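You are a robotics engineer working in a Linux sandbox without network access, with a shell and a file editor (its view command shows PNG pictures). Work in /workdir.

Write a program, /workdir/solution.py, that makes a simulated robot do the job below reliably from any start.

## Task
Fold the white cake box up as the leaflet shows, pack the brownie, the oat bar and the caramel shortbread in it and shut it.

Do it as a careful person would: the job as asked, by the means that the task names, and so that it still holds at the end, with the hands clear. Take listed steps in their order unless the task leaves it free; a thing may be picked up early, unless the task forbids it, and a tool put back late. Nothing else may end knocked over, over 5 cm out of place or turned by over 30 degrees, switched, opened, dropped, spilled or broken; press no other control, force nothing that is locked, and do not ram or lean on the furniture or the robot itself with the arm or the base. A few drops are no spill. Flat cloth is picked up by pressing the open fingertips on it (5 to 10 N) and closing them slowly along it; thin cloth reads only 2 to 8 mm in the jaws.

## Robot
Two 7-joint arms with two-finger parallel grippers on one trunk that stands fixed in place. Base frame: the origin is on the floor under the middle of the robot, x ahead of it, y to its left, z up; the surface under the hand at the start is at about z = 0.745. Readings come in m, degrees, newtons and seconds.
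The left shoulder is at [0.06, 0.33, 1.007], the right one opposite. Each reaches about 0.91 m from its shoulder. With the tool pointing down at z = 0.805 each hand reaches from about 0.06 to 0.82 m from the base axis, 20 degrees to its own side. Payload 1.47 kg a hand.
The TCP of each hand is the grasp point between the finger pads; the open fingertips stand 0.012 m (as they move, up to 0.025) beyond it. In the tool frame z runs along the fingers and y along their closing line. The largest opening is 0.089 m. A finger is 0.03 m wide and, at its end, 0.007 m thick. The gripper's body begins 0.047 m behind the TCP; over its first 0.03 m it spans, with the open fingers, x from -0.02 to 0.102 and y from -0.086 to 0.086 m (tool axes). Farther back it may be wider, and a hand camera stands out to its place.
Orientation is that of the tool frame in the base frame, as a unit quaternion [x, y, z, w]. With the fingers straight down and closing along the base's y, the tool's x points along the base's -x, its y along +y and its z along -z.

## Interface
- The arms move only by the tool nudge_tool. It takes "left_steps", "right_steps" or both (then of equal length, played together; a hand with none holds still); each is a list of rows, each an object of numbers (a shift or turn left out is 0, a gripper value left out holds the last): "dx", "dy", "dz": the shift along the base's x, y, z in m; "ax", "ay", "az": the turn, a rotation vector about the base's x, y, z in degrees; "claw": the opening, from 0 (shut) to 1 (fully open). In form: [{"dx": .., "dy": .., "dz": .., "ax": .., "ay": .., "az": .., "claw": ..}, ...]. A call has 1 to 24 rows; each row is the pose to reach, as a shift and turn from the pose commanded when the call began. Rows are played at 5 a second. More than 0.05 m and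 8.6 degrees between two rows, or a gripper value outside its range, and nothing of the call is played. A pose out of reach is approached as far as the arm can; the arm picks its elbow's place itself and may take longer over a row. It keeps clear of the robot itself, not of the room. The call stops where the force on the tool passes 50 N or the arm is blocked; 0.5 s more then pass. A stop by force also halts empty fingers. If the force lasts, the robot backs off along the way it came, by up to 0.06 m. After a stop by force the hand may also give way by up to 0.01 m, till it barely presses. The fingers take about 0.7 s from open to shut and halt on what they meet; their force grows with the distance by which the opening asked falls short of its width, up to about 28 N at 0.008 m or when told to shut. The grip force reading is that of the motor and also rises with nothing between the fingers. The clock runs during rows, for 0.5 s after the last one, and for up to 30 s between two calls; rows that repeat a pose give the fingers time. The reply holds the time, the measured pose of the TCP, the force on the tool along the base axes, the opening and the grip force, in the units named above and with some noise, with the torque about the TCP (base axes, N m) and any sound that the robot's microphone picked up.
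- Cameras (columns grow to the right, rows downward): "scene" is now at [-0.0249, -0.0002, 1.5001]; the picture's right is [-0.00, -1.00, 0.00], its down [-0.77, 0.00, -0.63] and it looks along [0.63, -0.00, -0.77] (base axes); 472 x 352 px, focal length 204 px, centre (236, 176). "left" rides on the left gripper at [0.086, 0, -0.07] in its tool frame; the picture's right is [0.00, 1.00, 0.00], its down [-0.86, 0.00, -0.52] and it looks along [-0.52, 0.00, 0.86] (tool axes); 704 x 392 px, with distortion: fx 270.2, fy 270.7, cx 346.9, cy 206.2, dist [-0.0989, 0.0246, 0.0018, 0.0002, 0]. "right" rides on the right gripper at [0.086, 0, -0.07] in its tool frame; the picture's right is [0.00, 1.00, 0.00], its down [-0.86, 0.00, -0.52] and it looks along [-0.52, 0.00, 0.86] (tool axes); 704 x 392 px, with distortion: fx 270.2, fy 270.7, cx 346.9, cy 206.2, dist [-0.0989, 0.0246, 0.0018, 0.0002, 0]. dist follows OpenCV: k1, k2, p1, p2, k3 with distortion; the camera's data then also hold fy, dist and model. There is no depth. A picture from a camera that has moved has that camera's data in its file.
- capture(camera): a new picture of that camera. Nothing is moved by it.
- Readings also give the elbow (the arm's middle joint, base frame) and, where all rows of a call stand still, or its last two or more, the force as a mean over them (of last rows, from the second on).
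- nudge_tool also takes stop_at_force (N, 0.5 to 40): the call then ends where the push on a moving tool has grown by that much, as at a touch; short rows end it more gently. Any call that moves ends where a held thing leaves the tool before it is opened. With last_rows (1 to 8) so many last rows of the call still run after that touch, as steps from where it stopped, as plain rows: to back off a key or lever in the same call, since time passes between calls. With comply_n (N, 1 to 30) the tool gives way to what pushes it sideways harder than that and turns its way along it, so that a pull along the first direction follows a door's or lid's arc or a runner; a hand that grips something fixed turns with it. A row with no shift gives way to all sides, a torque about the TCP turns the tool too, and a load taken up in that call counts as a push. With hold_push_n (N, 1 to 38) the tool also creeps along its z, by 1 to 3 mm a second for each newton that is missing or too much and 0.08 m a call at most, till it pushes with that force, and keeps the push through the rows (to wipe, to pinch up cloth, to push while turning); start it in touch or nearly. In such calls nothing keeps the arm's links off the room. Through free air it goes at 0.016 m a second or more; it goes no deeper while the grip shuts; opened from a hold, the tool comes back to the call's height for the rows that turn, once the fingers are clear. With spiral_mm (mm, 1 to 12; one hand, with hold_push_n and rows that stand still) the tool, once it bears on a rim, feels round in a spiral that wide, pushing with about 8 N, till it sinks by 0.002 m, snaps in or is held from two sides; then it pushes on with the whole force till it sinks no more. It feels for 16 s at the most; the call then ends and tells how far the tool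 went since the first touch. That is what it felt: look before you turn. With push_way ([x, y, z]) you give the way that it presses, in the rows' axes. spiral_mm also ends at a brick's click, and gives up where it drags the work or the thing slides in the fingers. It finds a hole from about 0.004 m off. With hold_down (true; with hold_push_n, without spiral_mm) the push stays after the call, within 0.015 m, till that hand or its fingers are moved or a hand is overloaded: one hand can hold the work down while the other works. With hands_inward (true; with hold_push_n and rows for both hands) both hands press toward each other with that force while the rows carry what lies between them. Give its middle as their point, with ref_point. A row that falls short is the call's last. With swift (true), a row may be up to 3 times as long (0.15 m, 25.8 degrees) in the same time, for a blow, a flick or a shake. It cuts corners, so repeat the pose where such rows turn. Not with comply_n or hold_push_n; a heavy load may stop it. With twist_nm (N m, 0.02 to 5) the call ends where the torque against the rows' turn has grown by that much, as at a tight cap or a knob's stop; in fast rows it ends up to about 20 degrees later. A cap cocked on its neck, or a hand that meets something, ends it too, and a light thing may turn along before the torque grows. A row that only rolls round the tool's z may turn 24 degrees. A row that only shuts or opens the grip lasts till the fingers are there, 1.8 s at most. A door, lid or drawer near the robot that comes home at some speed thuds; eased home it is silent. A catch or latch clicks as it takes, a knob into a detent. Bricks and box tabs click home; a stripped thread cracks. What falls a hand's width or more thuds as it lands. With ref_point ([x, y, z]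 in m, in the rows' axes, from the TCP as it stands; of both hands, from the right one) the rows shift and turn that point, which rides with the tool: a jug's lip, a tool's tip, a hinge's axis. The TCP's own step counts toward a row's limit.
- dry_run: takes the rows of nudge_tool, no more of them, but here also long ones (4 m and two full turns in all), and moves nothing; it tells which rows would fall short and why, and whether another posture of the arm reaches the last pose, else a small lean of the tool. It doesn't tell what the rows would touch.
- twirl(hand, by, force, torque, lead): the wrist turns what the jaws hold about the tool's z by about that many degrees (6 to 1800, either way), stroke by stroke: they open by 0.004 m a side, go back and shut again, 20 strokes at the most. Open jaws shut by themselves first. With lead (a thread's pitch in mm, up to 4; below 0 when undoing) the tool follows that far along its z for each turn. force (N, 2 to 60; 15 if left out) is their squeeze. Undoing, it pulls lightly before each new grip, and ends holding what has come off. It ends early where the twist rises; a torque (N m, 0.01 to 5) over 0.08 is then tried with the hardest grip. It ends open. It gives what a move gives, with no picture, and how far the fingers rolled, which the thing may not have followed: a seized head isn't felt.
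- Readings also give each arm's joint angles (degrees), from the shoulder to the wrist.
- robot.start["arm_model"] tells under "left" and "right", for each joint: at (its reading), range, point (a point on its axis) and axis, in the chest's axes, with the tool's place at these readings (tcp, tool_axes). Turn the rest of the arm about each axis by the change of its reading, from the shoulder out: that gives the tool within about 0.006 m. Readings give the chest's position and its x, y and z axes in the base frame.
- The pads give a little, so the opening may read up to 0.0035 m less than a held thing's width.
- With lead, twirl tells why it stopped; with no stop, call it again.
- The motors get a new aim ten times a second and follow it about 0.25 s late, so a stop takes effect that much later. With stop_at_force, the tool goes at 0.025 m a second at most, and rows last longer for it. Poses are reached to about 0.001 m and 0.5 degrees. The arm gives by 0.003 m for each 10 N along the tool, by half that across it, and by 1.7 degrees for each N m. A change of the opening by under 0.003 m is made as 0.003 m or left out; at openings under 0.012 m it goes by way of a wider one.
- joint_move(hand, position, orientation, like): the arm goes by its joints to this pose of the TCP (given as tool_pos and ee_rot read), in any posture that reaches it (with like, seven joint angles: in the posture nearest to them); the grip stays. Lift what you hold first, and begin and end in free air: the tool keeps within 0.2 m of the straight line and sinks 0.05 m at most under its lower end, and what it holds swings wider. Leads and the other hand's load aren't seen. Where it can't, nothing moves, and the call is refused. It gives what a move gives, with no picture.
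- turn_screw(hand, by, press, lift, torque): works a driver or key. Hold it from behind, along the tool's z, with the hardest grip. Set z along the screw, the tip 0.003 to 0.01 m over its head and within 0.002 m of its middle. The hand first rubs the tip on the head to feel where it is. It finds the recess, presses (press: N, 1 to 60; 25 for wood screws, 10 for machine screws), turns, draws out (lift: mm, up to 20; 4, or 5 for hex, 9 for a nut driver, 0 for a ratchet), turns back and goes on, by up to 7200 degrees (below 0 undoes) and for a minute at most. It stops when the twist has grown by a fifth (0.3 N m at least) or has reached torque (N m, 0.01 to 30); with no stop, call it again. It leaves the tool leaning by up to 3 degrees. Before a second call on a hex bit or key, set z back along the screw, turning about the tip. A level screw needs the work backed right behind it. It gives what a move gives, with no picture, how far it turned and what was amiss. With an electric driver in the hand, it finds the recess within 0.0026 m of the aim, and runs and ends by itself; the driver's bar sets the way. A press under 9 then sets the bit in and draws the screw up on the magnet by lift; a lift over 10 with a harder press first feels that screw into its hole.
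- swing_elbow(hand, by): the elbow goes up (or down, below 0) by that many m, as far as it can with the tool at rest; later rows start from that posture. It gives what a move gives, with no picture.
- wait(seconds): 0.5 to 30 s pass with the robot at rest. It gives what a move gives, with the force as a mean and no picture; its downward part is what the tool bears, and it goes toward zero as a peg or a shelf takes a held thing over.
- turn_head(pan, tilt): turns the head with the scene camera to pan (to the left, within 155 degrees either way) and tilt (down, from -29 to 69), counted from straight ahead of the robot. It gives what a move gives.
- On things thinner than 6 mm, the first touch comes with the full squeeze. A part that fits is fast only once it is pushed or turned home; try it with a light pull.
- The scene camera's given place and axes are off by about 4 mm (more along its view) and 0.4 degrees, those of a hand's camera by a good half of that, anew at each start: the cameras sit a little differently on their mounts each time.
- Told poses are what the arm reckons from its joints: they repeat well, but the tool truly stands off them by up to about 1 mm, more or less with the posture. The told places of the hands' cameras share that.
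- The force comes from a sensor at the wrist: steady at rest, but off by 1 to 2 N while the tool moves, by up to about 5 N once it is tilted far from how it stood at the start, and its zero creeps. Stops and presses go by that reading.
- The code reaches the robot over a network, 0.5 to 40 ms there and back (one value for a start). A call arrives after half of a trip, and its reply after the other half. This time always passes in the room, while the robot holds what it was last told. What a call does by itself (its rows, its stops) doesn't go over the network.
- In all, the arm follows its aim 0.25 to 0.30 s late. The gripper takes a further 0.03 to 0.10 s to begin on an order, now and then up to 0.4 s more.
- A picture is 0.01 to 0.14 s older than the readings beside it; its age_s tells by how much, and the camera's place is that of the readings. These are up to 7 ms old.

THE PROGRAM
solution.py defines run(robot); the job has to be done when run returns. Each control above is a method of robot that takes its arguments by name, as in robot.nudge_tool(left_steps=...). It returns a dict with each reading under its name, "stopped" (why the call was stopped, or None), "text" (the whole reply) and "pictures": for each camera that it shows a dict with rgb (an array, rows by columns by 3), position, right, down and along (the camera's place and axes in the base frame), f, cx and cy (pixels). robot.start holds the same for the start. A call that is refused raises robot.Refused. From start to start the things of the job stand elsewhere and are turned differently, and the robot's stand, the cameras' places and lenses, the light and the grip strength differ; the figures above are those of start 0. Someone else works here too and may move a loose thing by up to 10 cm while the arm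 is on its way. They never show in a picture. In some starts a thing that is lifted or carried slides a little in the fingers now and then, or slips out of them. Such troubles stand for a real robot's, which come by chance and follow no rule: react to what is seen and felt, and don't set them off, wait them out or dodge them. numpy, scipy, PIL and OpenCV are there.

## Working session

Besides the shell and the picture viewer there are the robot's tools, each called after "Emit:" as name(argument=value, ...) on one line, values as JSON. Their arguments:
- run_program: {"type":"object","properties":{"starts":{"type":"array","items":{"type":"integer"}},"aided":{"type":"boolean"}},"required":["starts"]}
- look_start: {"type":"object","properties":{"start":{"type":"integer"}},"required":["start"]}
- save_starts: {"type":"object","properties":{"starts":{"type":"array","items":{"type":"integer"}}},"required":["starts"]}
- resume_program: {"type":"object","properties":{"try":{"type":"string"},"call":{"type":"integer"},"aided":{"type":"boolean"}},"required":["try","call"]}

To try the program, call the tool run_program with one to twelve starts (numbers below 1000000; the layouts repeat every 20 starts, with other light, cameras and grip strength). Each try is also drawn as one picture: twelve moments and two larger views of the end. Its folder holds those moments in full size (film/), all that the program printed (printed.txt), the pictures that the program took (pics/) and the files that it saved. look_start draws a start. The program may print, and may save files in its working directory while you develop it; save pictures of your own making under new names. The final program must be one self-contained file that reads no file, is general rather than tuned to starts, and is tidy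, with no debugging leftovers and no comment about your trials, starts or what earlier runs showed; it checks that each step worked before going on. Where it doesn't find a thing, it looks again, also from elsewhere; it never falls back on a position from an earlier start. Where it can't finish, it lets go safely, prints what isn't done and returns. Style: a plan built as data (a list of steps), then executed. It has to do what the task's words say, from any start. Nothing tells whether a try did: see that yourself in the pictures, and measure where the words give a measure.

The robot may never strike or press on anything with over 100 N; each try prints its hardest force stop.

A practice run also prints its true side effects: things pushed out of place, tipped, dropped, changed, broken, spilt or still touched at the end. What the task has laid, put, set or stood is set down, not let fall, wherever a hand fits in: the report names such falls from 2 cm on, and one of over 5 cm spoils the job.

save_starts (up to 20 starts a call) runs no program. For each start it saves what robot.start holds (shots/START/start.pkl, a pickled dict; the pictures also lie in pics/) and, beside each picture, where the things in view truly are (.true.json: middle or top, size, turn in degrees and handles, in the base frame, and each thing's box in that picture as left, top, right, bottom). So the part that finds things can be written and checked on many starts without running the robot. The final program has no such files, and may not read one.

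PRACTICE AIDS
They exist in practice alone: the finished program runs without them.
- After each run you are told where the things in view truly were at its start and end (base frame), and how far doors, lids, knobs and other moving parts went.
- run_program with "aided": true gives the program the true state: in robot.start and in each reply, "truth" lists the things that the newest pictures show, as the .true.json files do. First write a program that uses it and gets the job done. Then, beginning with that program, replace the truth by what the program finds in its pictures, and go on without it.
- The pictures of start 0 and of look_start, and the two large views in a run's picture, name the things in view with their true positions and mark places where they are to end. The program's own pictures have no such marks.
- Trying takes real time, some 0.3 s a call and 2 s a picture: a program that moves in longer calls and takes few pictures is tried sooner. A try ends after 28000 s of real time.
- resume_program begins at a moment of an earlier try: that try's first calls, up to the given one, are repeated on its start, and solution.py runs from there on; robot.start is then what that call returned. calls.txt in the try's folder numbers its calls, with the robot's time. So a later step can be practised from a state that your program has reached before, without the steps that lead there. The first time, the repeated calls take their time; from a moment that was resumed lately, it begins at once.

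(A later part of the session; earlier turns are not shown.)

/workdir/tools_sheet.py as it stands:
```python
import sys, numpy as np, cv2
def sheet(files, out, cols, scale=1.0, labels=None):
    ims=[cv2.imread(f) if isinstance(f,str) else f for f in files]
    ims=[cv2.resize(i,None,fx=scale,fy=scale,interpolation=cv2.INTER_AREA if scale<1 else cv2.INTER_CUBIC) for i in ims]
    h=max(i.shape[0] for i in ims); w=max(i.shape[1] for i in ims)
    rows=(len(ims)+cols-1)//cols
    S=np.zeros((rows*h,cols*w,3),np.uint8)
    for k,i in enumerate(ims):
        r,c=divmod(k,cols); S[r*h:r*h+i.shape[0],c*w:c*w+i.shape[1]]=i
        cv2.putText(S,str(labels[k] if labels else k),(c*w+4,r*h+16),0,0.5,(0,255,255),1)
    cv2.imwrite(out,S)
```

View /workdir/view/a.png

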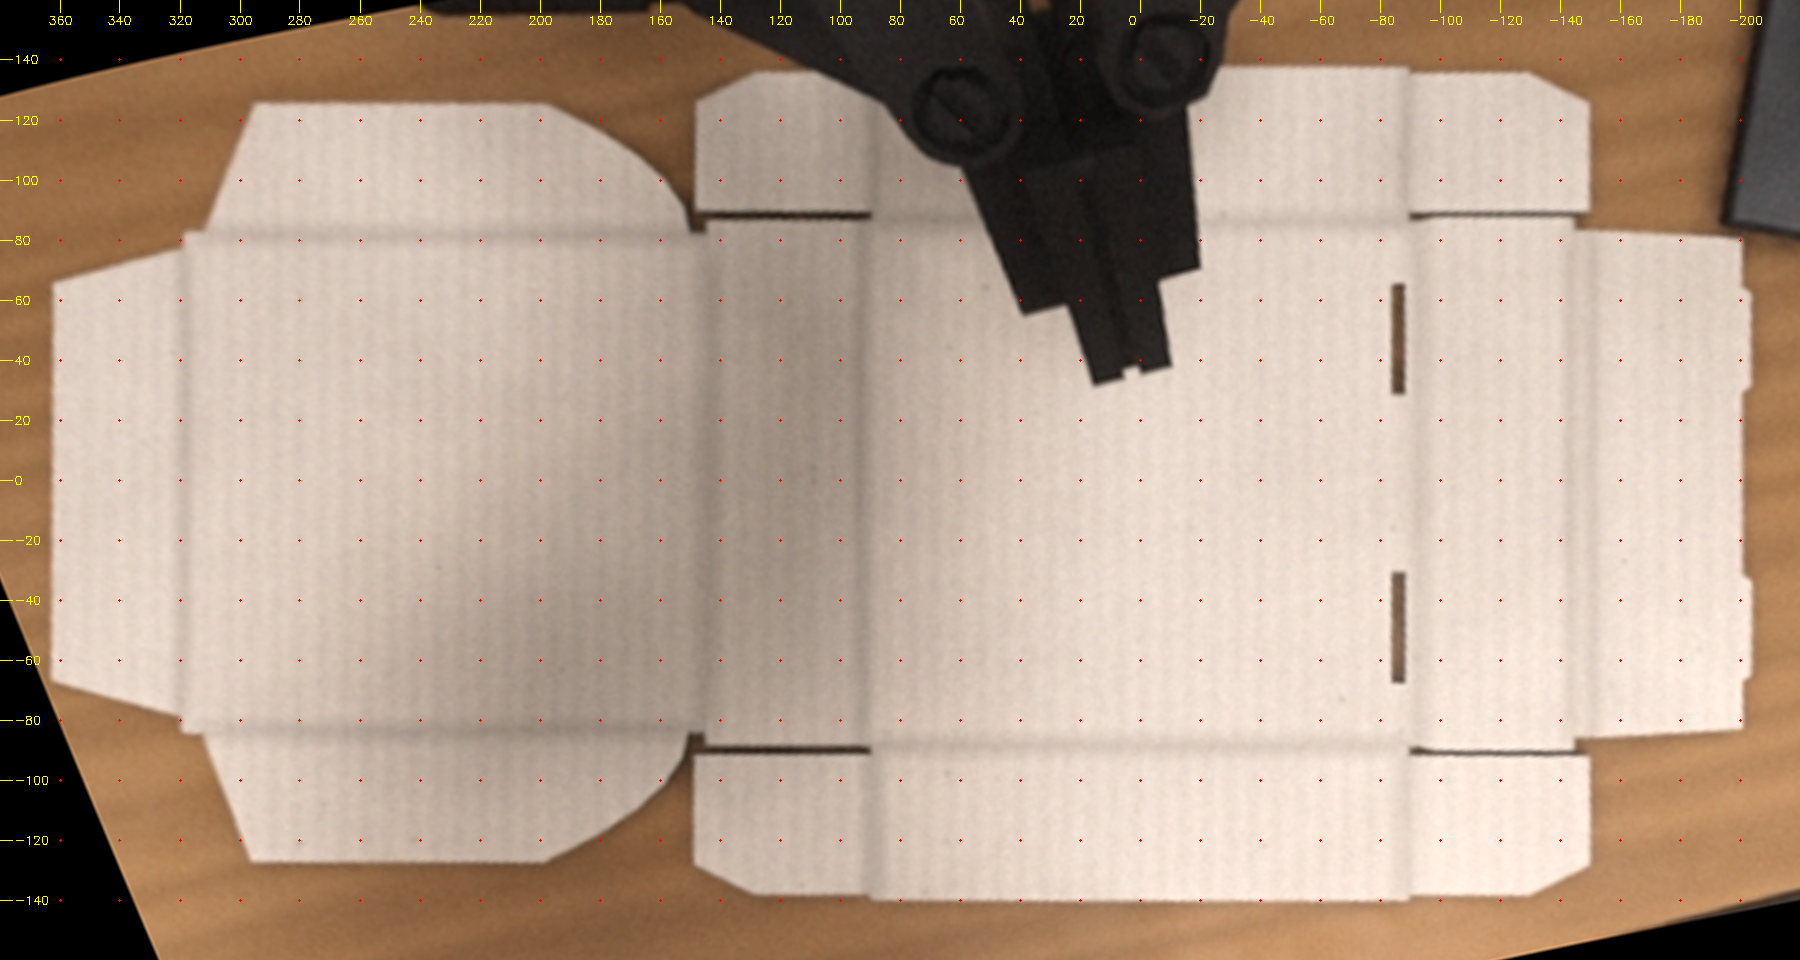

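```bash
mkdir -p /workdir/dev; cd /workdir; cat > dev/lib0.py <<'E'
import numpy as np
from scipy.spatial.transform import Rotation as R, Slerp
np.set_printoptions(precision=1,suppress=True,linewidth=200)
FULL=88.9
def tip_reach(w):
    a=np.arccos((w/2-9.0)/55.0)
    return 55.0*np.sin(a)-29.9
def aim(along,cam):
    z=np.array(along,float); z/=np.linalg.norm(z)
    x=np.array(cam,float); x-=z*(x@z); x/=np.linalg.norm(x)
    return R.from_matrix(np.column_stack([x,np.cross(z,x),z]))
def rot(ax,deg): return R.from_euler(ax,deg,degrees=True)
def down(cam_az): return aim([0,0,-1],[np.cos(np.radians(cam_az)),np.sin(np.radians(cam_az)),0])
class Rig:
    def __init__(s,robot):
        s.robot=robot; s.last=robot.start; s.cmd={}; s.w={}
        for h in('left','right'): s.sync(h); s.w[h]=s.last[h+'_gripper_width']*1000
        s.o=np.zeros(3); s.R=R.identity(); s.T={}; s.note(s.last)
    def note(s,r):
        s.last=r
        s.T={t['name'].replace('white cake box ',''):t for t in r.get('truth',[])}
    def pose(s,h): return np.array(s.last[h+'_tool_pos'])*1000,R.from_quat(s.last[h+'_ee_rot'])
    def sync(s,h): s.cmd[h]=s.pose(h)
    def frame_truth(s):
        b=s.T['white cake box']; P={'left side':(-86.5,0),'right side':(86.5,0),'front wall':(0,-91.5),'back wall':(0,91.5)}
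        A=[(0,0)];B=[b['centre'][:2]]
        for n,p in P.items():
            if n in s.T: A.append(p);B.append(s.T[n]['pivot'][:2])
        if 'lid' in s.T and abs(s.T['back wall']['now'])<1 and abs(s.T['lid']['now'])<1: A+= [(0,229.4),(0,142.6)]; B+=[s.T['lid']['centre'][:2],s.T['lid']['pivot'][:2]]
        A=np.array(A,float);B=np.array(B)*1000;a=A-A.mean(0);b=B-B.mean(0)
        yaw=np.arctan2((a[:,0]*b[:,1]-a[:,1]*b[:,0]).sum(),(a*b).sum())
        s.R=R.from_euler('z',yaw); s.o=np.r_[B.mean(0),745.0]-s.R.apply(np.r_[A.mean(0),0])
        print('frame',s.o,round(np.degrees(yaw),2))
    def P(s,p,r,w,ref=(0,0,0)):
        """box-frame point p of tool point ref (x, finger side/offset y, z beyond tip)"""
        Rw=s.R*r
        return (s.o+s.R.apply(np.array(p,float))-Rw.apply(np.array([ref[0],ref[1],tip_reach(w)+ref[2]])),Rw,w)
    def tip(s,h,ref=(0,0,0)):
        p,r=s.pose(h); w=s.last[h+'_gripper_width']*1000
        return s.R.inv().apply(p+r.apply([ref[0],ref[1],tip_reach(w)+ref[2]])-s.o)
    def force(s,h): return s.R.inv().apply(s.last[h+'_force'])
    def dense(s,h,way,step,turn):
        out=[];p0,r0=s.cmd[h];w0=s.w[h]
        for p,r,w in way:
            rv=(r*r0.inv()).as_rotvec()
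            n=int(max(np.linalg.norm(p-p0)/step,np.degrees(np.linalg.norm(rv))/turn,1e-9)-1e-6)+1
            for i in range(1,n+1): out.append((p0+(p-p0)*i/n,R.from_rotvec(rv*i/n)*r0,w0+(w-w0)*i/n))
            p0,r0,w0=p,r,w
        return out
    def go(s,step=35,turn=8,left=None,right=None,**opt):
        paths={h:s.dense(h,w,step,turn) for h,w in(('left',left),('right',right)) if w}
        n=max(map(len,paths.values()))
        for h in paths: paths[h]+=[paths[h][-1]]*(n-len(paths[h]))
        for k in range(0,n,24):
            arg={}
            for h,pa in paths.items():
                p0,r0=s.cmd[h]; rows=[]
                for p,r,w in pa[k:k+24]:
                    d=(p-p0)/1000; a=(r*r0.inv()).as_rotvec(degrees=True)
                    rows.append(dict(zip(('dx','dy','dz','ax','ay','az','claw'),map(float,(*d,*a,np.clip(w/FULL,0,1))))))
                arg[h+'_steps']=rows; s.cmd[h]=(p,r); s.w[h]=w
            s.note(s.robot.nudge_tool(**arg,**opt))
            if s.last['stopped']:
                for h in paths: s.sync(h)
                print('  stopped:',s.last['stopped']); return s.last['stopped']
    def jump(s,h,P,like=None):
        p,r,w=P; kw={'like':like} if like else {}
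        s.note(s.robot.joint_move(hand=h,position=list(map(float,p/1000)),orientation=list(map(float,r.as_quat())),**kw)); s.cmd[h]=(p,r)
        print('jump',h,s.last['stopped'],s.last[h+'_joint angles'],s.pose(h)[0]-p)
    def snap(s,c):
        r=s.robot.capture(camera=c); 
        if 'truth' in r: s.T={t['name'].replace('white cake box ',''):t for t in r.get('truth',[])}
        return r['pictures'][c]
    def angles(s):
        ab=lambda n:''.join(x[0] for x in n.split()).upper() if n!='lid' else 'lid'
        b=s.T.get('white cake box')
        return ' '.join(f"{ab(n)}={t['now']:.0f}" for n,t in sorted(s.T.items()) if 'now' in t and abs(t['now'])>0.4)+(f" | box {s.R.inv().apply(np.array(b['centre'])*1000-s.o)} {b['yaw']} t{b['tilt']}" if b else '')
    def say(s,tag,h,ref=(0,0,0)):
        print(tag,'tip',s.tip(h,ref),'err',s.R.inv().apply(s.pose(h)[0]-s.cmd[h][0]),'F',s.force(h),'w',round(s.last[h+'_gripper_width']*1000,1),s.angles(), s.last.get('sound',''))
E
cat > dev/e1.py <<'E'
def run(robot):
    g=Rig(robot); g.frame_truth()
    rL=down(90); rR=down(-90)
    g.jump('right',g.P([0,-200,200],rR,FULL),like=[30,20,0,90,0,70,130])
    g.jump('left',g.P([0,150,200],rL,FULL),like=[20,20,0,90,0,70,110])
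    g.snap('right'); g.snap('left'); g.frame_truth()
    # table touch with the right hand
    for w in (FULL,40,0):
        g.go(right=[g.P([-120,-230,60],rR,w)]) if w==FULL else None
        g.go(right=[g.P([-120,-230,10],rR,w)]); g.say('above','right')
        g.go(right=[g.P([-120,-230,-5],rR,w)],step=2,stop_at_force=2); g.say('touch','right')
        if w==FULL: print(g.last['text'])
        g.go(right=[g.P([-120,-230,10],rR,w)]); g.say('back','right'); 
        g.note(robot.wait(seconds=1)); g.say('back','right'); g.sync('right')
    # holder
    rH=rot('x',-20)*rL
    g.go(left=[g.P([0,80,15],rH,30)]); g.say('hold above','left')
    g.go(left=[g.P([0,80,0],rH,30)],step=2,stop_at_force=10); g.say('hold','left')
    g.note(robot.wait(seconds=1)); g.say('hold','left')
    # near side: outer pad at X=-138
    w=70; rW=rot('y',-4)*rR
    side=np.sign(rW.inv().apply([-1,0,0])[1]); ref=(0,side*w/2,0)
    g.go(right=[g.P([-120,-200,60],rR,w),g.P([-146,-30,30],rW,w,ref),g.P([-146,-30,6],rW,w,ref)]); g.say('pre','right',ref)
    g.go(right=[g.P([-146,-30,-3],rW,w,ref)],step=1.5,stop_at_force=1.5); g.say('table','right',ref)
    z=g.tip('right',ref)[2]+0.4
    g.go(right=[g.P([-146,-30,z],rW,w,ref)]); g.say('off','right',ref)
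    g.go(right=[g.P([-132,-30,z],rW,w,ref)],step=1,stop_at_force=3); g.say('edge','right',ref)
    g.snap('right')
    x=g.tip('right',ref)[0]; L=-x-86.5-0.5
    for a in (5,10,20,30,45,60,75,90,105,120):
        t=np.radians(a)
        g.go(right=[g.P([-86.5-L*np.cos(t),-30,z+min(L*np.sin(t),30)],rW,w,ref)],step=3) if a<=45 else g.go(right=[g.P([-86.5-1.5-30/np.tan(t),-30,z+30],rW,w,ref)],step=3)
        g.say(f'arc {a}','right',ref)
        if a in(20,90): g.snap('right')
    g.go(right=[g.P([-125,-30,z+30],rW,w,ref)],step=5); g.say('released','right',ref)
    g.note(robot.wait(seconds=5)); g.say('later','right',ref)
    g.snap('right')
E
cat dev/lib0.py dev/e1.py > solution.py
```

```text
(no output)
```

Emit:
run_program(starts=[2], aided=true)

```text
start 2: the program ran to its end; ended at 63 s after 40 calls; force stops 0; side effects: cake box back is still touched; picture: runs/004_start2/film.png
truly, at the start (base frame, m): white cake box middle [0.518, 0.152, 0.746], turned -1.0 degrees; brownie middle [0.614, -0.191, 0.765], turned 131.0 degrees; white cake box inside top [0.518, 0.153, 0.748], turned -1.0 degrees; oat bar middle [0.542, -0.245, 0.764], turned 124.0 degrees; caramel shortbread middle [0.469, -0.298, 0.764], turned 129.0 degrees; white cake box left side middle [0.406, 0.154, 0.746], turned to 0.0 degrees (shut 90.0, open 0.0); white cake box left front ear middle [0.403, 0.036, 0.746], turned to -0.0 degrees (shut 90.0, open 0.0); white cake box front wall middle [0.515, 0.034, 0.746], turned to -0.0 degrees (shut 90.0, open 0.0); white cake box wall top middle [0.515, 0.005, 0.746], turned to -0.0 degrees (shut 90.0, open 0.0); white cake box inner wall middle [0.514, -0.023, 0.746], turned to 0.0 degrees (shut 90.0, open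 0.0); white cake box left back ear middle [0.408, 0.271, 0.746], turned to 0.0 degrees (shut 90.0, open 0.0); white cake box back wall middle [0.52, 0.269, 0.746], turned to -0.0 degrees (shut 90.0, open 0.0); white cake box right side middle [0.63, 0.149, 0.746], turned to 0.0 degrees (shut 90.0, open 0.0); serving slate middle [0.542, -0.245, 0.749], turned 127.0 degrees; white cake box right front ear middle [0.627, 0.032, 0.746], turned to -0.0 degrees (shut 90.0, open 0.0); white cake box right back ear middle [0.632, 0.266, 0.746], turned to 0.0 degrees (shut 90.0, open 0.0)
truly, at the end (base frame, m): white cake box middle [0.521, 0.152, 0.746], turned -1.0 degrees; brownie middle [0.614, -0.191, 0.765], turned 131.0 degrees; white cake box inside top [0.521, 0.154, 0.748], turned -1.0 degrees; oat bar middle [0.542, -0.245, 0.764], turned 124.0 degrees; white cake box back wall middle [0.522, 0.27, 0.746], turned to 0.0 degrees (shut 90.0, open 0.0); white cake box left side middle [0.408, 0.154, 0.746], turned to 0.0 degrees (shut 90.0, open 0.0); white cake box left front ear middle [0.407, 0.036, 0.747], turned to 0.0 degrees (shut 90.0, open 0.0); white cake box left back ear middle [0.41, 0.27, 0.747], turned to 0.0 degrees (shut 90.0, open 0.0); white cake box right back ear middle [0.634, 0.268, 0.747], turned to 0.0 degrees (shut 90.0, open 0.0); white cake box front wall middle [0.519, 0.035, 0.746], turned to -0.0 degrees (shut 90.0, open 0.0); white cake box lid middle [0.524, 0.382, 0.746], turned to -0.0 degrees (shut 90.0, open 0.0); white cake box right side middle [0.633, 0.151, 0.747], turned to 0.0 degrees (shut 90.0, open 0.0); white cake box wall top middle [0.519, 0.006, 0.746], turned to -0.0 degrees (shut 90.0, open 0.0); white cake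 box left lid wing middle [0.422, 0.386, 0.746], turned to 0.0 degrees (shut 90.0, open 0.0); white cake box inner wall middle [0.518, -0.022, 0.746], turned to 0.0 degrees (shut 90.0, open 0.0); white cake box right lid wing middle [0.626, 0.384, 0.746], turned to 0.0 degrees (shut 90.0, open 0.0)
truly, parts that move: white cake box left side turns from 90 (shut) to 0 (open) degrees: 0 at the start, 0 to 0 on the way, 0 at the end; white cake box left front ear turns from 90 (shut) to 0 (open) degrees: -0 at the start, -0 to -0 on the way, 0 at the end; white cake box front wall turns from 90 (shut) to 0 (open) degrees: -0 at the start, -0 to -0 on the way, -0 at the end; white cake box wall top turns from 90 (shut) to 0 (open) degrees: -0 at the start, -0 to -0 on the way, -0 at the end; white cake box inner wall turns from 90 (shut) to 0 (open) degrees: 0 at the start, 0 to 0 on the way, 0 at the end; white cake box left back ear turns from 90 (shut) to 0 (open) degrees: 0 at the start, 0 to 0 on the way, 0 at the end; white cake box back wall turns from 90 (shut) to 0 (open) degrees: -0 at the start, -0 to -0 on the way, 0 at the end; white cake box right side turns from 90 (shut) to 0 (open) degrees: 0 at the start, 0 to 0 on the way, 0 at the end
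 F [-0.1  0.1  0.2] w 30.4  | box [0.  0.4 1. ] -1.0 t0 
  stopped: stopped in row 8 (left hand): the force on the tool changed by as much as was asked; the commanded pose now lies on the row's line, as far along as the tool got
hold tip [ 0.6 80.5  8. ] err [0. 0. 0.] F [-0.8  0.7  2.6] w 29.6  | box [0.  0.4 1. ] -1.0 t0 
hold tip [ 0.6 80.5  8. ] err [0. 0. 0.] F [0.2 0.7 2. ] w 29.6  | box [0.  0.4 1. ] -1.0 t0 
pre tip [-146.5  -29.9    5.9] err [-0.5  0.1 -0.3] F [-0.   0.1 -0.1] w 70.5  | box [0.  0.4 1. ] -1.0 t0 
  stopped: stopped in row 6 (right hand): the force on the tool changed by as much as was asked; the commanded pose now lies on the row's line, as far along as the tool got
table tip [-146.   -29.6    0.8] err [0. 0. 0.] F [-0.1 -0.1  0.5] w 70.5  | box [0.  0.4 1. ] -1.0 t0 
off tip [-146.2  -30.7    1.1] err [-0.3 -0.8 -0.2] F [-0.2  0.1  0.4] w 70.5  | box [0.  0.4 1. ] -1.0 t0 
  stopped: stopped in row 14 (right hand): the force on the tool changed by as much as was asked; the commanded pose now lies on the row's line, as far along as the tool got
edge tip [-132.9  -30.     3.1] err [0. 0. 0.] F [-1.2 -0.7  2.7] w 70.8  | box [3.  0.4 1. ] -1.0 t0 
arc 5 tip [-131.9  -30.8    3.7] err [ 0.4 -0.8 -1.6] F [0.  0.  0.1] w 70.5  | box [3.  0.4 1. ] -1.0 t0 
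arc 10 tip [-131.9  -30.4    7.5] err [-0.1 -0.4 -1.7] F [-0.   0.2  0.1] w 70.5  | box [3.  0.4 1. ] -1.0 t0 
arc 20 tip [-129.6  -30.7   15.2] err [ 0.1 -0.7 -1.8] F [-0.1  0.1  0.2] w 70.5  | box [3.  0.4 1. ] -1.0 t0 
arc 30 tip [-126.   -30.4   22.7] err [ 0.3 -0.4 -1.5] F [-0.   0.1  0.1] w 70.5  | box [3.  0.4 1. ] -1.0 t0 
arc 45 tip [-118.7  -30.8   29.4] err [ 0.2 -0.8 -1.9] F [0.1 0.2 0.1] w 70.5  | box [3.  0.4 1. ] -1.0 t0 
arc 60 tip [-105.5  -30.5   29.3] err [-0.1 -0.5 -2. ] F [-0.   0.1 -0.1] w 70.5  | box [3.  0.4 1. ] -1.0 t0 
arc 75 tip [-96.1 -30.2  29.7] err [-0.  -0.2 -1.6] F [-0.1  0.1  0. ] w 70.5  | box [3.  0.4 1. ] -1.0 t0 
arc 90 tip [-88.1 -30.8  29.5] err [-0.1 -0.8 -1.8] F [ 0.  -0.1  0. ] w 70.5  | box [3.  0.4 1. ] -1.0 t0 
arc 105 tip [-79.9 -30.7  30. ] err [ 0.  -0.7 -1.3] F [-0.1 -0.   0.1] w 70.5  | box [3.  0.4 1. ] -1.0 t0 
arc 120 tip [-70.6 -30.5  29.3] err [ 0.  -0.5 -2. ] F [-0.1 -0.   0.1] w 70.5  | box [3.  0.4 1. ] -1.0 t0 
released tip [-125.1  -30.3   29.9] err [-0.1 -0.2 -1.4] F [0. 0. 0.] w 70.5  | box [3.  0.4 1. ] -1.0 t0 
later tip [-124.9  -30.3   29.7] err [ 0.1 -0.3 -1.6] F [-0.   0.1  0. ] w 70.5  | box [3.  0.4 1. ] -1.0 t0
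```

```bash
cd /workdir; head -42 runs/004_start2/printed.txt | cut -c1-220 | grep -v "joint ang\|elbow\|chest\|head"; cat runs/004_start2/calls.txt | tr '\n' ';' ; cat > show.py <<'E'
import sys,glob,cv2
from tools_sheet import sheet
run=sorted(glob.glob('runs/*'))[-1] if sys.argv[1]=='last' else glob.glob('runs/%s*'%sys.argv[1])[0]
fs=[f for f in sorted(glob.glob(run+'/pics/*.png')) if '/000_' not in f]
sel=sys.argv[2] if len(sys.argv)>2 else ':'
fs=eval('fs[%s]'%sel) if ':' in sel else [fs[int(i)] for i in sel.split(',')]
cols=int(sys.argv[3]) if len(sys.argv)>3 else 2
sc=float(sys.argv[4]) if len(sys.argv)>4 else 1
ims=[cv2.imread(f) if 'scene' in f else cv2.rotate(cv2.imread(f),cv2.ROTATE_180) for f in fs]
sheet(ims,'view/a.png',cols,sc,[f.split('/')[-1] for f in fs]); print(run,len(fs))
E
python3 show.py last
```

```text
frame [517.8 151.6 745. ] -1.13
jump right None [36.9, 12.9, -5.6, 102.5, 1.4, 64.9, 121.7] [ 0.1 -0.4  0.3]
jump left None [7.7, -0.9, -4.1, 119.7, -0.1, 61.1, 92.6] [ 0.   0.  -0.2]
frame [518.  151.6 745. ] -1.24
above tip [-119.9 -229.6   10.3] err [0.2 0.4 0.3] F [-0.   0.1  0.4] w 88.7  | box [0.  0.4 1. ] -1.0 t0 
  stopped: stopped in row 7 (right hand): the force on the tool changed by as much as was asked; the commanded pose now lies on the row's line, as far along as the tool got
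touch tip [-120.2 -230.    -0. ] err [0. 0. 0.] F [-0.3  0.1  0.6] w 88.7  | box [0.  0.4 1. ] -1.0 t0 
t: 15.9
left_tool_pos: [0.5207, 0.3015, 0.957]
left_ee_rot: [0.714, 0.7, 0.001, 0.001]
left_force: [0.1, -0.1, 0.0]
left_moment: [0.01, 0.01, -0.01]
left_gripper_width: 0.0887
left_grasp_force: 0.1
right_tool_pos: [0.3928, -0.0757, 0.7572]
right_ee_rot: [-0.698, 0.716, 0.0, 0.0]
right_force: [-0.3, 0.1, 0.6]
right_moment: [0.0, -0.05, 0.0]
right_gripper_width: 0.0887
right_grasp_force: 0.0
right joints allow a turn about the tool's z of: [90.0, -350.0]
stopped in row 7 (right hand): the force on the tool changed by as much as was asked; the commanded pose now lies on the row's line, as far along as the tool got
back tip [-119.5 -230.4   10.1] err [ 0.5 -0.4  0.1] F [0.1 0.2 0. ] w 88.7  | box [0.  0.4 1. ] -1.0 t0 
back tip [-119.6 -230.2   10. ] err [ 0.4 -0.2  0. ] F [ 0.   0.  -0.1] w 88.7  | box [0.  0.4 1. ] -1.0 t0 
above tip [-120.3 -229.7    9.9] err [-0.3  0.2 -0.1] F [0.1 0.1 0. ] w 40.0  | box [0.  0.4 1. ] -1.0 t0 
  stopped: stopped in row 7 (right hand): the force on the tool changed by as much as was asked; the commanded pose now lies on the row's line, as far along as the tool got
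touch tip [-119.9 -229.4    0.5] err [0. 0. 0.] F [-0.   0.1  0.4] w 40.0  | box [0.  0.4 1. ] -1.0 t0 
back tip [-120.3 -230.1   10.2] err [-0.3 -0.2  0.2] F [-0.   0.1  0. ] w 40.0  | box [0.  0.4 1. ] -1.0 t0 
back tip [-120.3 -230.    10.1] err [-0.3 -0.1  0.1] F [0. 0. 0.] w 40.0  | box [0.  0.4 1. ] -1.0 t0 
above tip [-120.3 -230.2    9.7] err [-0.2  0.  -0.3] F [ 0.1  0.1 -0.1] w 0.0  | box [0.  0.4 1. ] -1.0 t0 
  stopped: stopped in row 7 (right hand): the force on the tool changed by as much as was asked; the commanded pose now lies on the row's line, as far along as the tool got
touch tip [-120.2 -230.1    0.3] err [0. 0. 0.] F [-0.1 -0.1  0.2] w 0.0  | box [0.  0.4 1. ] -1.0 t0 
back tip [-120.  -230.3    9.7] err [-0.  -0.4 -0.3] F [0.1 0.1 0.1] w 0.0  | box [0.  0.4 1. ] -1.0 t0 
back tip [-119.7 -230.2    9.7] err [ 0.3 -0.3 -0.3] F [-0.1 -0.1 -0.2] w 0.0  | box [0.  0.4 1. ] -1.0 t0 
hold above tip [-0.4 80.1 14.5] err [-0.4  0.1 -0.5] F [-0.1  0.1  0.2] w 30.4  | box [0.  0.4 1. ] -1.0 t0 
1 5.8 s joint_move;2 11.3 s joint_move;3 11.3 s capture;4 11.3 s capture;5 13.1 s nudge_tool;6 14.0 s nudge_tool;7 15.9 s nudge_tool;8 16.7 s nudge_tool;9 18.2 s wait;10 19.4 s nudge_tool;11 21.4 s nudge_tool;12 22.3 s nudge_tool;13 23.8 s wait;14 25.1 s nudge_tool;15 27.0 s nudge_tool;16 27.7 s nudge_tool;17 29.2 s wait;18 30.9 s nudge_tool;19 33.1 s nudge_tool;20 34.6 s wait;21 36.8 s nudge_tool;22 38.5 s nudge_tool;23 39.2 s nudge_tool;24 42.8 s nudge_tool;25 42.8 s capture;26 43.5 s nudge_tool;27 44.5 s nudge_tool;28 45.6 s nudge_tool;29 45.6 s capture;30 46.8 s nudge_tool;31 48.1 s nudge_tool;32 49.6 s nudge_tool;33 50.9 s nudge_tool;34 52.1 s nudge_tool;35 52.1 s capture;36 53.2 s nudge_tool;37 54.6 s nudge_tool;38 57.3 s nudge_tool;39 62.8 s wait;40 62.8 s capture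;runs/004_start2 6
```

View /workdir/view/a.png

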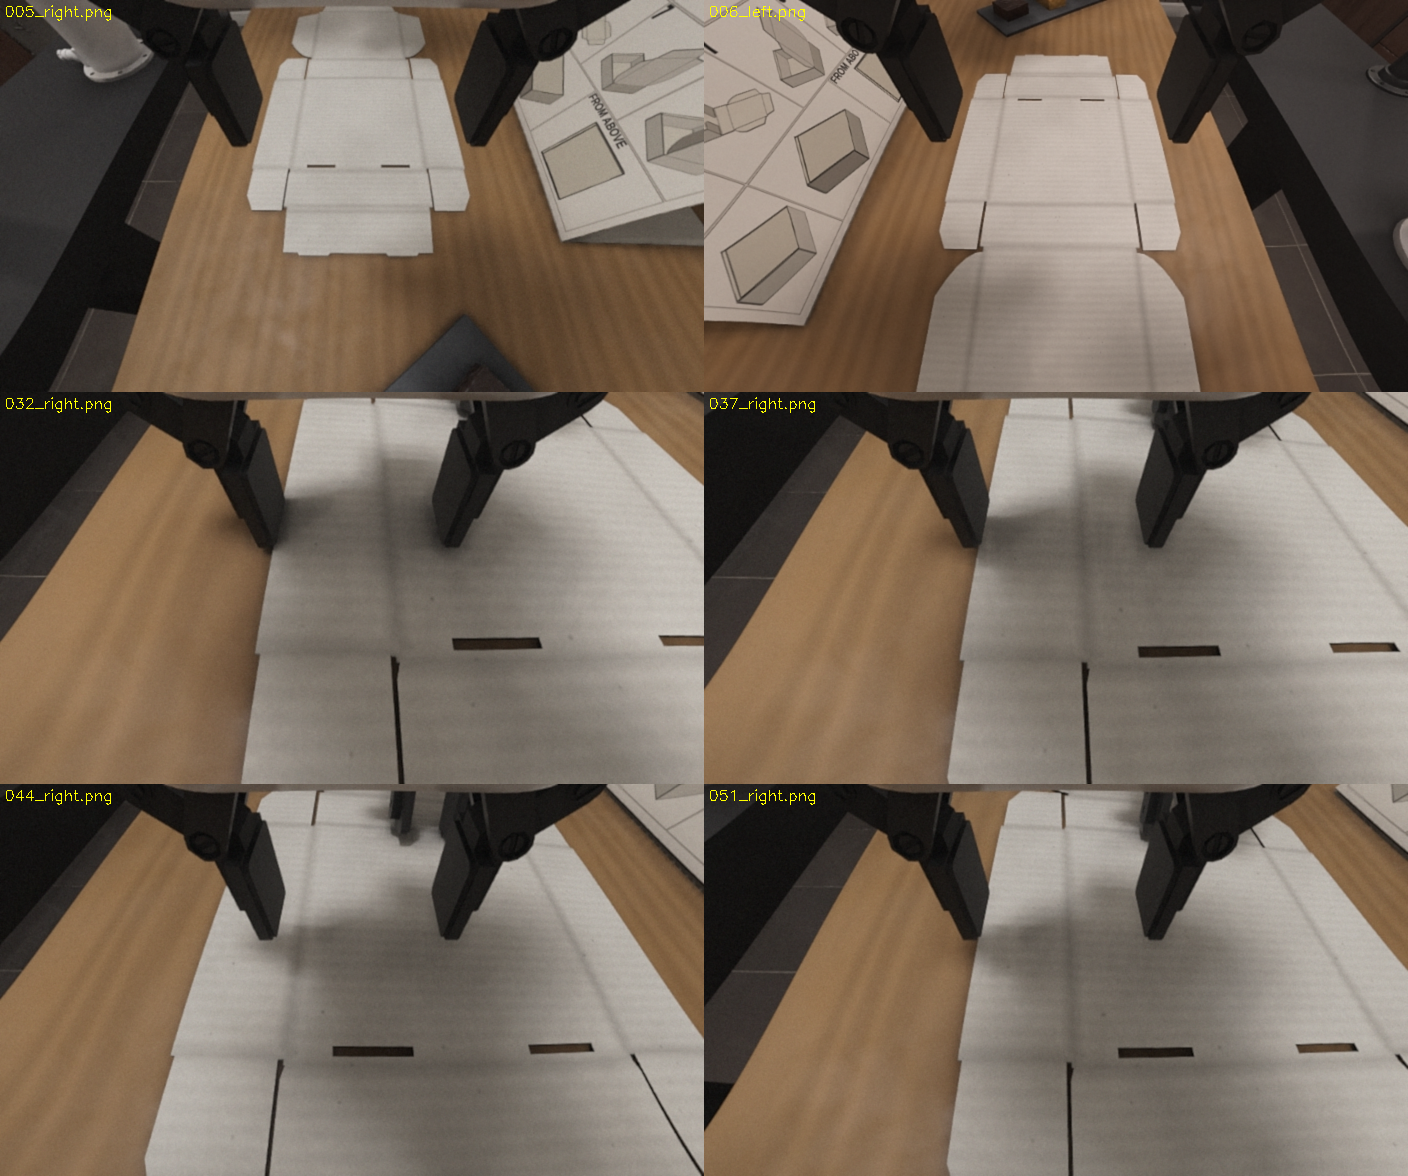

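```bash
cd /workdir; python3 - <<'E'
s=open('dev/lib0.py').read()
s=s.replace("""                for h in paths: s.sync(h)
                print('  stopped:',s.last['stopped']); return s.last['stopped']""","""                for h,pa in paths.items():
                    pts=[start[h]]+pa[k:k+24]; q=s.pose(h)[0]; best=None
                    for (a,ra,wa),(b,rb,wb) in zip(pts,pts[1:]):
                        f=np.clip((q-a)@(b-a)/max((b-a)@(b-a),1e-9),0,1); c=a+f*(b-a); e=np.linalg.norm(q-c)
                        if best is None or e<best[0]: best=(e,c,R.from_rotvec((rb*ra.inv()).as_rotvec()*f)*ra,wa+f*(wb-wa))
                    s.cmd[h]=best[1:3]; s.w[h]=best[3]
                if 'as much as was asked' not in s.last['stopped']: print('  stopped:',s.last['stopped'])
                return s.last['stopped']""")
s=s.replace("            arg={}\n","            arg={}; start={h:(*s.cmd[h],s.w[h]) for h in paths}\n")
open('dev/lib0.py','w').write(s)
E
cat > dev/e2.py <<'E'
def lift(g,h,hinge,out,L0,r,w,ref,angles,pre=0.8,top=30):
    hinge=np.array([*hinge,0.]); out=np.array([*out,0.]); up=np.array([0,0,1.])
    at=lambda d,z:g.P(hinge+out*d+up*z,r,w,ref)
    go=lambda way,**k:g.go(**{h:way},**k)
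    go([at(L0+6,70),at(L0+6,5)])
    go([at(L0+6,-3)],step=1.5,stop_at_force=1.5); g.say('table',h,ref)
    z=g.tip(h,ref)[2]+0.4
    go([at(L0+6,z),at(L0-5,z)],step=0.7,stop_at_force=2); g.say('edge',h,ref)
    L=(g.tip(h,ref)-hinge)@out-pre
    go([at(L,z)]); g.say('pre',h,ref)
    for a in angles:
        t=np.radians(a)
        go([at(L*np.cos(t),z+min(L*np.sin(t),top))] if a<=45 else [at(1.5+top/np.tan(t),z+top)],step=3)
        g.say(f'arc {a}',h,ref)
    go([at(45,z+top)],step=5); g.say('released',h,ref)
    g.note(g.robot.wait(seconds=5)); g.say('later',h,ref)
    go([at(45,80)])
def run(robot):
    g=Rig(robot); g.frame_truth()
    rL=down(90); rR=down(-90)
    g.jump('right',g.P([0,-200,200],rR,FULL),like=[30,20,0,90,0,70,130])
    g.jump('left',g.P([0,150,200],rL,FULL),like=[20,20,0,90,0,70,110])
    g.snap('right'); g.snap('left'); g.frame_truth()
    rH=rot('x',-20)*rL
    g.go(left=[g.P([0,80,15],rH,50)],right=[g.P([-50,-150,100],rR,0)])
    g.go(left=[g.P([0,80,3],rH,50)],step=2); g.say('hold','left')
    # outer face
    rW=rot('y',3)*rR
    side=np.sign(rW.inv().apply([1,0,0])[1]); ref=(0,side*7,0)
    lift(g,'right',(-86.5,-30),(-1,0),51.5,rW,0,ref,(5,10,20,30,45,60,75,90,105,120))
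    g.snap('right'); g.say('hold','left')
    # side face
    rW=rot('y',-2)*down(0)
    g.go(right=[g.P([100,-60,100],rW,0)])
    lift(g,'right',(86.5,-30),(1,0),51.5,rW,0,(-15,0,0),(5,10,20,30,45,60,75,90))
    g.snap('right'); g.snap('left'); g.say('hold','left')
E
cat dev/lib0.py dev/e2.py > solution.py
```

```text
(no output)
```

Emit:
run_program(starts=[2], aided=true)

```text
start 2: the program ran to its end; ended at 99 s after 47 calls; force stops 0; side effects: cake box back is still touched; picture: runs/005_start2/film.png
truly, at the start (base frame, m): white cake box middle [0.518, 0.152, 0.746], turned -1.0 degrees; brownie middle [0.614, -0.191, 0.765], turned 131.0 degrees; white cake box inside top [0.518, 0.153, 0.748], turned -1.0 degrees; oat bar middle [0.542, -0.245, 0.764], turned 124.0 degrees; caramel shortbread middle [0.469, -0.298, 0.764], turned 129.0 degrees; white cake box left side middle [0.406, 0.154, 0.746], turned to 0.0 degrees (shut 90.0, open 0.0); white cake box left front ear middle [0.403, 0.036, 0.746], turned to -0.0 degrees (shut 90.0, open 0.0); white cake box front wall middle [0.515, 0.034, 0.746], turned to -0.0 degrees (shut 90.0, open 0.0); white cake box wall top middle [0.515, 0.005, 0.746], turned to -0.0 degrees (shut 90.0, open 0.0); white cake box inner wall middle [0.514, -0.023, 0.746], turned to 0.0 degrees (shut 90.0, open 0.0); white cake box left back ear middle [0.408, 0.271, 0.746], turned to 0.0 degrees (shut 90.0, open 0.0); white cake box back wall middle [0.52, 0.269, 0.746], turned to -0.0 degrees (shut 90.0, open 0.0); white cake box right side middle [0.63, 0.149, 0.746], turned to 0.0 degrees (shut 90.0, open 0.0); serving slate middle [0.542, -0.245, 0.749], turned 127.0 degrees; white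 cake box right front ear middle [0.627, 0.032, 0.746], turned to -0.0 degrees (shut 90.0, open 0.0); white cake box right back ear middle [0.632, 0.266, 0.746], turned to 0.0 degrees (shut 90.0, open 0.0)
truly, at the end (base frame, m): white cake box middle [0.522, 0.152, 0.746], turned 0.0 degrees; brownie middle [0.614, -0.191, 0.765], turned 131.0 degrees; white cake box inside top [0.522, 0.153, 0.748], turned 0.0 degrees; oat bar middle [0.542, -0.245, 0.764], turned 124.0 degrees; caramel shortbread middle [0.469, -0.298, 0.764], turned 129.0 degrees; white cake box back wall middle [0.522, 0.269, 0.746], turned to 0.0 degrees (shut 90.0, open 0.0); white cake box left back ear middle [0.41, 0.269, 0.747], turned to 0.0 degrees (shut 90.0, open 0.0); white cake box right back ear middle [0.634, 0.268, 0.747], turned to 0.0 degrees (shut 90.0, open 0.0); white cake box left side middle [0.409, 0.153, 0.747], turned to 0.0 degrees (shut 90.0, open 0.0); white cake box lid middle [0.523, 0.381, 0.746], turned to -0.0 degrees (shut 90.0, open 0.0); white cake box right side middle [0.634, 0.151, 0.747], turned to 0.0 degrees (shut 90.0, open 0.0); white cake box left lid wing middle [0.421, 0.385, 0.746], turned to 0.0 degrees (shut 90.0, open 0.0); white cake box right lid wing middle [0.625, 0.384, 0.746], turned to 0.0 degrees (shut 90.0, open 0.0); white cake box right front ear middle [0.633, 0.033, 0.747], turned to -0.0 degrees (shut 90.0, open 0.0); white cake box front wall middle [0.521, 0.034, 0.746], turned to -0.0 degrees (shut 90.0, open 0.0); white cake box wall top middle [0.521, 0.006, 0.746], turned to -0.0 degrees (shut 90.0, open 0.0)
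truly, parts that move: white cake box left side turns from 90 (shut) to 0 (open) degrees: 0 at the start, 0 to 0 on the way, 0 at the end; white cake box left front ear turns from 90 (shut) to 0 (open) degrees: -0 at the start, -0 to -0 on the way, -0 at the end; white cake box front wall turns from 90 (shut) to 0 (open) degrees: -0 at the start, -0 to -0 on the way, -0 at the end; white cake box wall top turns from 90 (shut) to 0 (open) degrees: -0 at the start, -0 to -0 on the way, -0 at the end; white cake box inner wall turns from 90 (shut) to 0 (open) degrees: 0 at the start, 0 to 0 on the way, -0 at the end; white cake box left back ear turns from 90 (shut) to 0 (open) degrees: 0 at the start, 0 to 0 on the way, 0 at the end; white cake box back wall turns from 90 (shut) to 0 (open) degrees: -0 at the start, -0 to -0 on the way, 0 at the end; white cake box right side turns from 90 (shut) to 0 (open) degrees: 0 at the start, 0 to 0 on the way, 0 at the end
-0.1 -0.1] w 0.0  | box [3.  0.4 1. ] 0.0 t0 
arc 45 tip [-119.4  -30.2   30.6] err [-0.2 -0.1  0.1] F [0.  0.  0.1] w 0.0  | box [3.  0.4 1. ] 0.0 t0 
arc 60 tip [-104.9  -30.    30.4] err [ 0.3  0.1 -0.1] F [-0.1 -0.1  0. ] w 0.0  | box [3.  0.4 1. ] 0.0 t0 
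arc 75 tip [-95.5 -29.8  30.3] err [ 0.5  0.3 -0.2] F [-0.   0.3 -0.4] w 0.0  | box [3.  0.4 1. ] 0.0 t0 
arc 90 tip [-87.2 -30.1  30.7] err [ 0.7 -0.   0.2] F [ 0.  -0.1  0. ] w 0.0  | box [3.  0.4 1. ] 0.0 t0 
arc 105 tip [-79.4 -30.1  30.8] err [0.4 0.  0.3] F [-0.   0.1  0. ] w 0.0  | box [3.  0.4 1. ] 0.0 t0 
arc 120 tip [-71.1 -30.2  30.5] err [-0.6 -0.1 -0. ] F [-0.2  0.1  0.1] w 0.0  | box [3.  0.4 1. ] 0.0 t0 
released tip [-131.4  -30.3   30.1] err [ 0.1 -0.3 -0.4] F [-0.1  0.1  0. ] w 0.0  | box [3.  0.4 1. ] 0.0 t0 
later tip [-131.3  -30.5   30. ] err [ 0.1 -0.4 -0.5] F [0.  0.  0.2] w 0.0  | box [3.  0.4 1. ] 0.0 t0 
hold tip [ 0.6 80.2  8.3] err [0.6 0.1 5.3] F [-0.1  0.4  2. ] w 49.6  | box [3.  0.4 1. ] 0.0 t0 
table tip [110.5 -47.6  78.9] err [-33.5 -17.6  81.8] F [-0.1  0.1  0.1] w 0.0  | box [3.  0.4 1. ] 0.0 t0 
edge tip [ 93.4 -51.8 150. ] err [-39.7 -21.9  70.8] F [-0.1 -0.1 -0.1] w 0.0  | box [3.  0.4 1. ] 0.0 t0 
pre tip [ 52.6 -52.4 150.8] err [-40.1 -22.5  71.6] F [-0.1 -0.2 -0.2] w 0.0  | box [4.  0.5 1. ] 0.0 t0 
arc 5 tip [ 52.6 -52.  151.1] err [-40.1 -22.1  71.3] F [-0.1 -0.   0.1] w 0.0  | box [4.  0.5 1. ] 0.0 t0 
arc 10 tip [ 52.8 -52.  151.8] err [-39.8 -22.1  71.5] F [-0.1 -0.1  0. ] w 0.0  | box [4.  0.5 1. ] 0.0 t0 
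arc 20 tip [ 52.8 -52.1 152.8] err [-39.5 -22.2  71.5] F [-0.2  0.2  0.3] w 0.0  | box [4.  0.5 1. ] 0.0 t0 
arc 30 tip [ 51.8 -51.8 153.4] err [-40.1 -21.9  71.1] F [-0.1 -0.   0.1] w 0.0  | box [4.  0.5 1. ] 0.0 t0 
arc 45 tip [ 51.6 -51.8 154.7] err [-39.3 -21.9  71.1] F [-0.1 -0.1  0.1] w 0.0  | box [4.  0.5 1. ] 0.0 t0 
arc 60 tip [ 65.6 -51.9 180. ] err [-39.7 -22.   70.8] F [-0.1 -0.   0.1] w 0.0  | box [4.  0.5 1. ] 0.0 t0 
arc 75 tip [ 55.9 -51.4 181. ] err [-40.2 -21.5  71.8] F [-0.2 -0.2 -0.1] w 0.0  | box [4.  0.5 1. ] 0.0 t0 
arc 90 tip [ 48.5 -52.  180.8] err [-39.6 -22.1  71.6] F [-0.1 -0.1  0.4] w 0.0  | box [4.  0.5 1. ] 0.0 t0 
released tip [ 90.1 -52.8 180.1] err [-41.5 -22.9  70.9] F [0. 0. 0.] w 0.0  | box [4.  0.5 1. ] 0.0 t0 
later tip [ 90.  -52.8 180. ] err [-41.6 -22.9  70.8] F [0.  0.  0.1] w 0.0  | box [4.  0.5 1. ] 0.0 t0 
hold tip [ 0.6 80.2  8.3] err [0.6 0.1 5.3] F [-0.5  0.4  2.2] w 49.6  | box [4.  0.5 1. ] 0.0 t0
```

```bash
cd /workdir; head -14 runs/005_start2/printed.txt | cut -c1-220; python3 show.py last -3:
```

```text
frame [517.8 151.6 745. ] -1.13
jump right None [36.4, 12.8, -5.0, 102.7, 1.1, 64.6, 122.1] [ 0.3 -0.1 -0.2]
jump left None [7.6, -1.0, -4.1, 119.9, 0.1, 61.0, 92.3] [-0.4  0.1 -0.5]
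frame [518.  151.6 745. ] -1.24
hold tip [ 0.6 80.1  7.9] err [0.6 0.  4.8] F [-2.   0.1  9.7] w 50.5  | box [0.  0.4 1. ] -1.0 t0 
table tip [-143.9  -30.2    0.1] err [-0.1 -0.2  0. ] F [ 0.1 -0.1  0.2] w 0.0  | box [0.  0.4 1. ] -1.0 t0 
edge tip [-133.5  -30.2    0.1] err [-0.6 -0.1 -0.4] F [-1.3 -0.3  0.2] w 0.0  | box [3.  0.4 1. ] 0.0 t0 
pre tip [-133.5  -30.2    0.1] err [-0.9 -0.1 -0.4] F [-1.2 -0.3  0.3] w 0.0  | box [3.  0.4 1. ] 0.0 t0 
arc 5 tip [-132.5  -30.7    3.8] err [ 0.  -0.6 -0.8] F [-0.1  0.2 -0.1] w 0.0  | box [3.  0.4 1. ] 0.0 t0 
arc 10 tip [-132.5  -29.5    8.4] err [-0.5  0.6 -0.2] F [ 0.1  0.  -0.1] w 0.0  | box [3.  0.4 1. ] 0.0 t0 
arc 20 tip [-129.4  -30.    16.6] err [0.5 0.  0.3] F [0.1 0.1 0. ] w 0.0  | box [3.  0.4 1. ] 0.0 t0 
arc 30 tip [-126.5  -30.    23.1] err [-0.   0.  -0.5] F [ 0.1 -0.1 -0.1] w 0.0  | box [3.  0.4 1. ] 0.0 t0 
arc 45 tip [-119.4  -30.2   30.6] err [-0.2 -0.1  0.1] F [0.  0.  0.1] w 0.0  | box [3.  0.4 1. ] 0.0 t0 
arc 60 tip [-104.9  -30.    30.4] err [ 0.3  0.1 -0.1] F [-0.1 -0.1  0. ] w 0.0  | box [3.  0.4 1. ] 0.0 t0 
runs/005_start2 3
```

View /workdir/view/a.png

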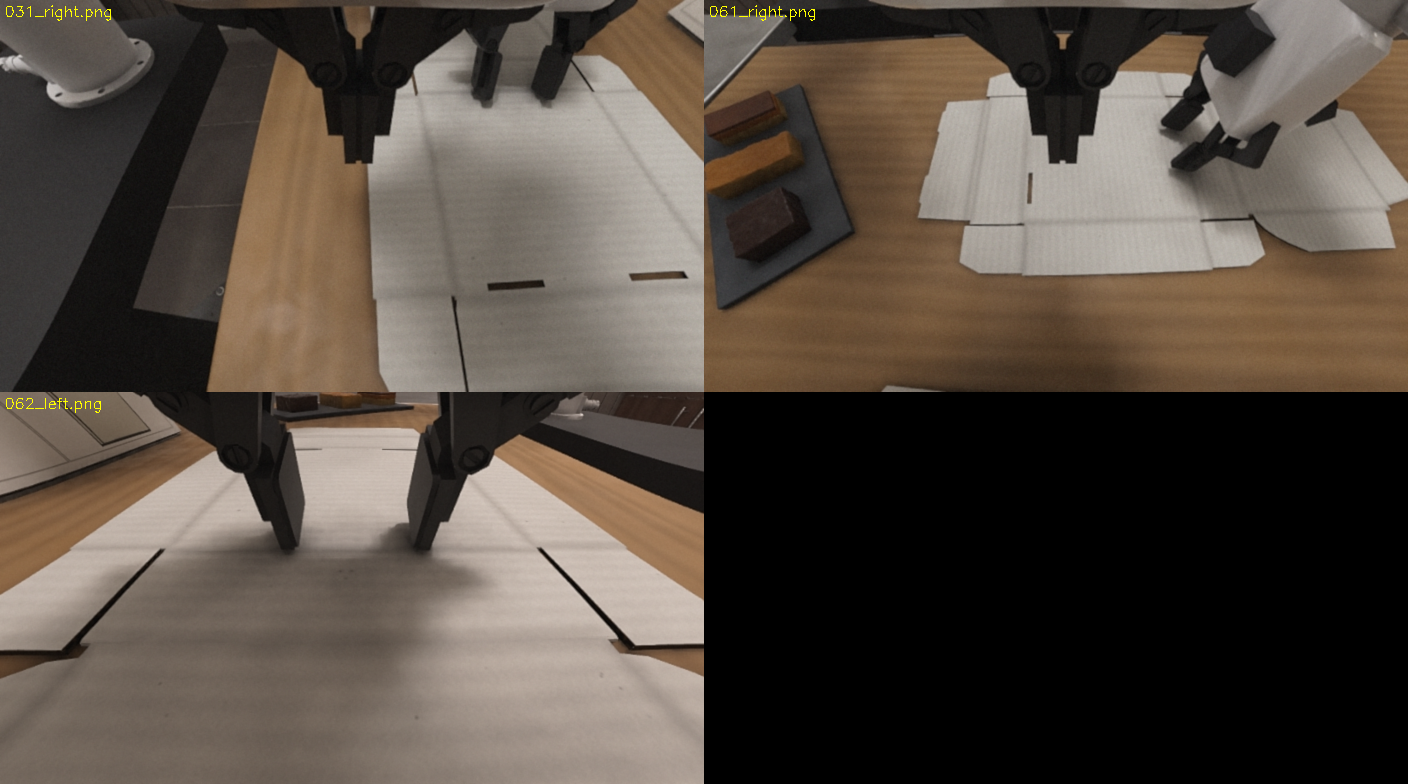

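```bash
cd /workdir; python3 - <<'E'
s=open('dev/lib0.py').read()
s=s.replace("""            if s.last['stopped']:
""","""            extra=[l for l in s.last['text'].split('\\n') if not l.startswith(('t:','left_','right_','chest','head pan','left joints','right joints')) and 'as much as was asked' not in l]
            if extra: print('  NOTE',extra)
            if s.last['stopped']:
""").replace("""                if 'as much as was asked' not in s.last['stopped']: print('  stopped:',s.last['stopped'])
""","")
s+='''    def hold(s,h,n):
        s.note(s.robot.nudge_tool(**{h+'_steps':[{'dx':0.0}]*8},hold_push_n=n,hold_down=True,push_way=[0,0,-1]))
        print('  NOTE',[l for l in s.last['text'].split('\\n') if not l.startswith(('t:','left_','right_','chest','head pan','left joints','right joints'))])
        s.sync(h)
'''
open('dev/lib0.py','w').write(s)
s=open('dev/e2.py').read()
s=s.replace("g.go(left=[g.P([0,80,3],rH,50)],step=2);","g.go(left=[g.P([0,80,8],rH,50)],step=2); g.hold('left',20);")
s=s.replace("stop_at_force=2); g.say('edge',h,ref)","stop_at_force=3); g.say('edge',h,ref); g.say('hold','left')")
open('dev/e2.py','w').write(s)
E
cat dev/lib0.py dev/e2.py > solution.py
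```

```text
(no output)
```

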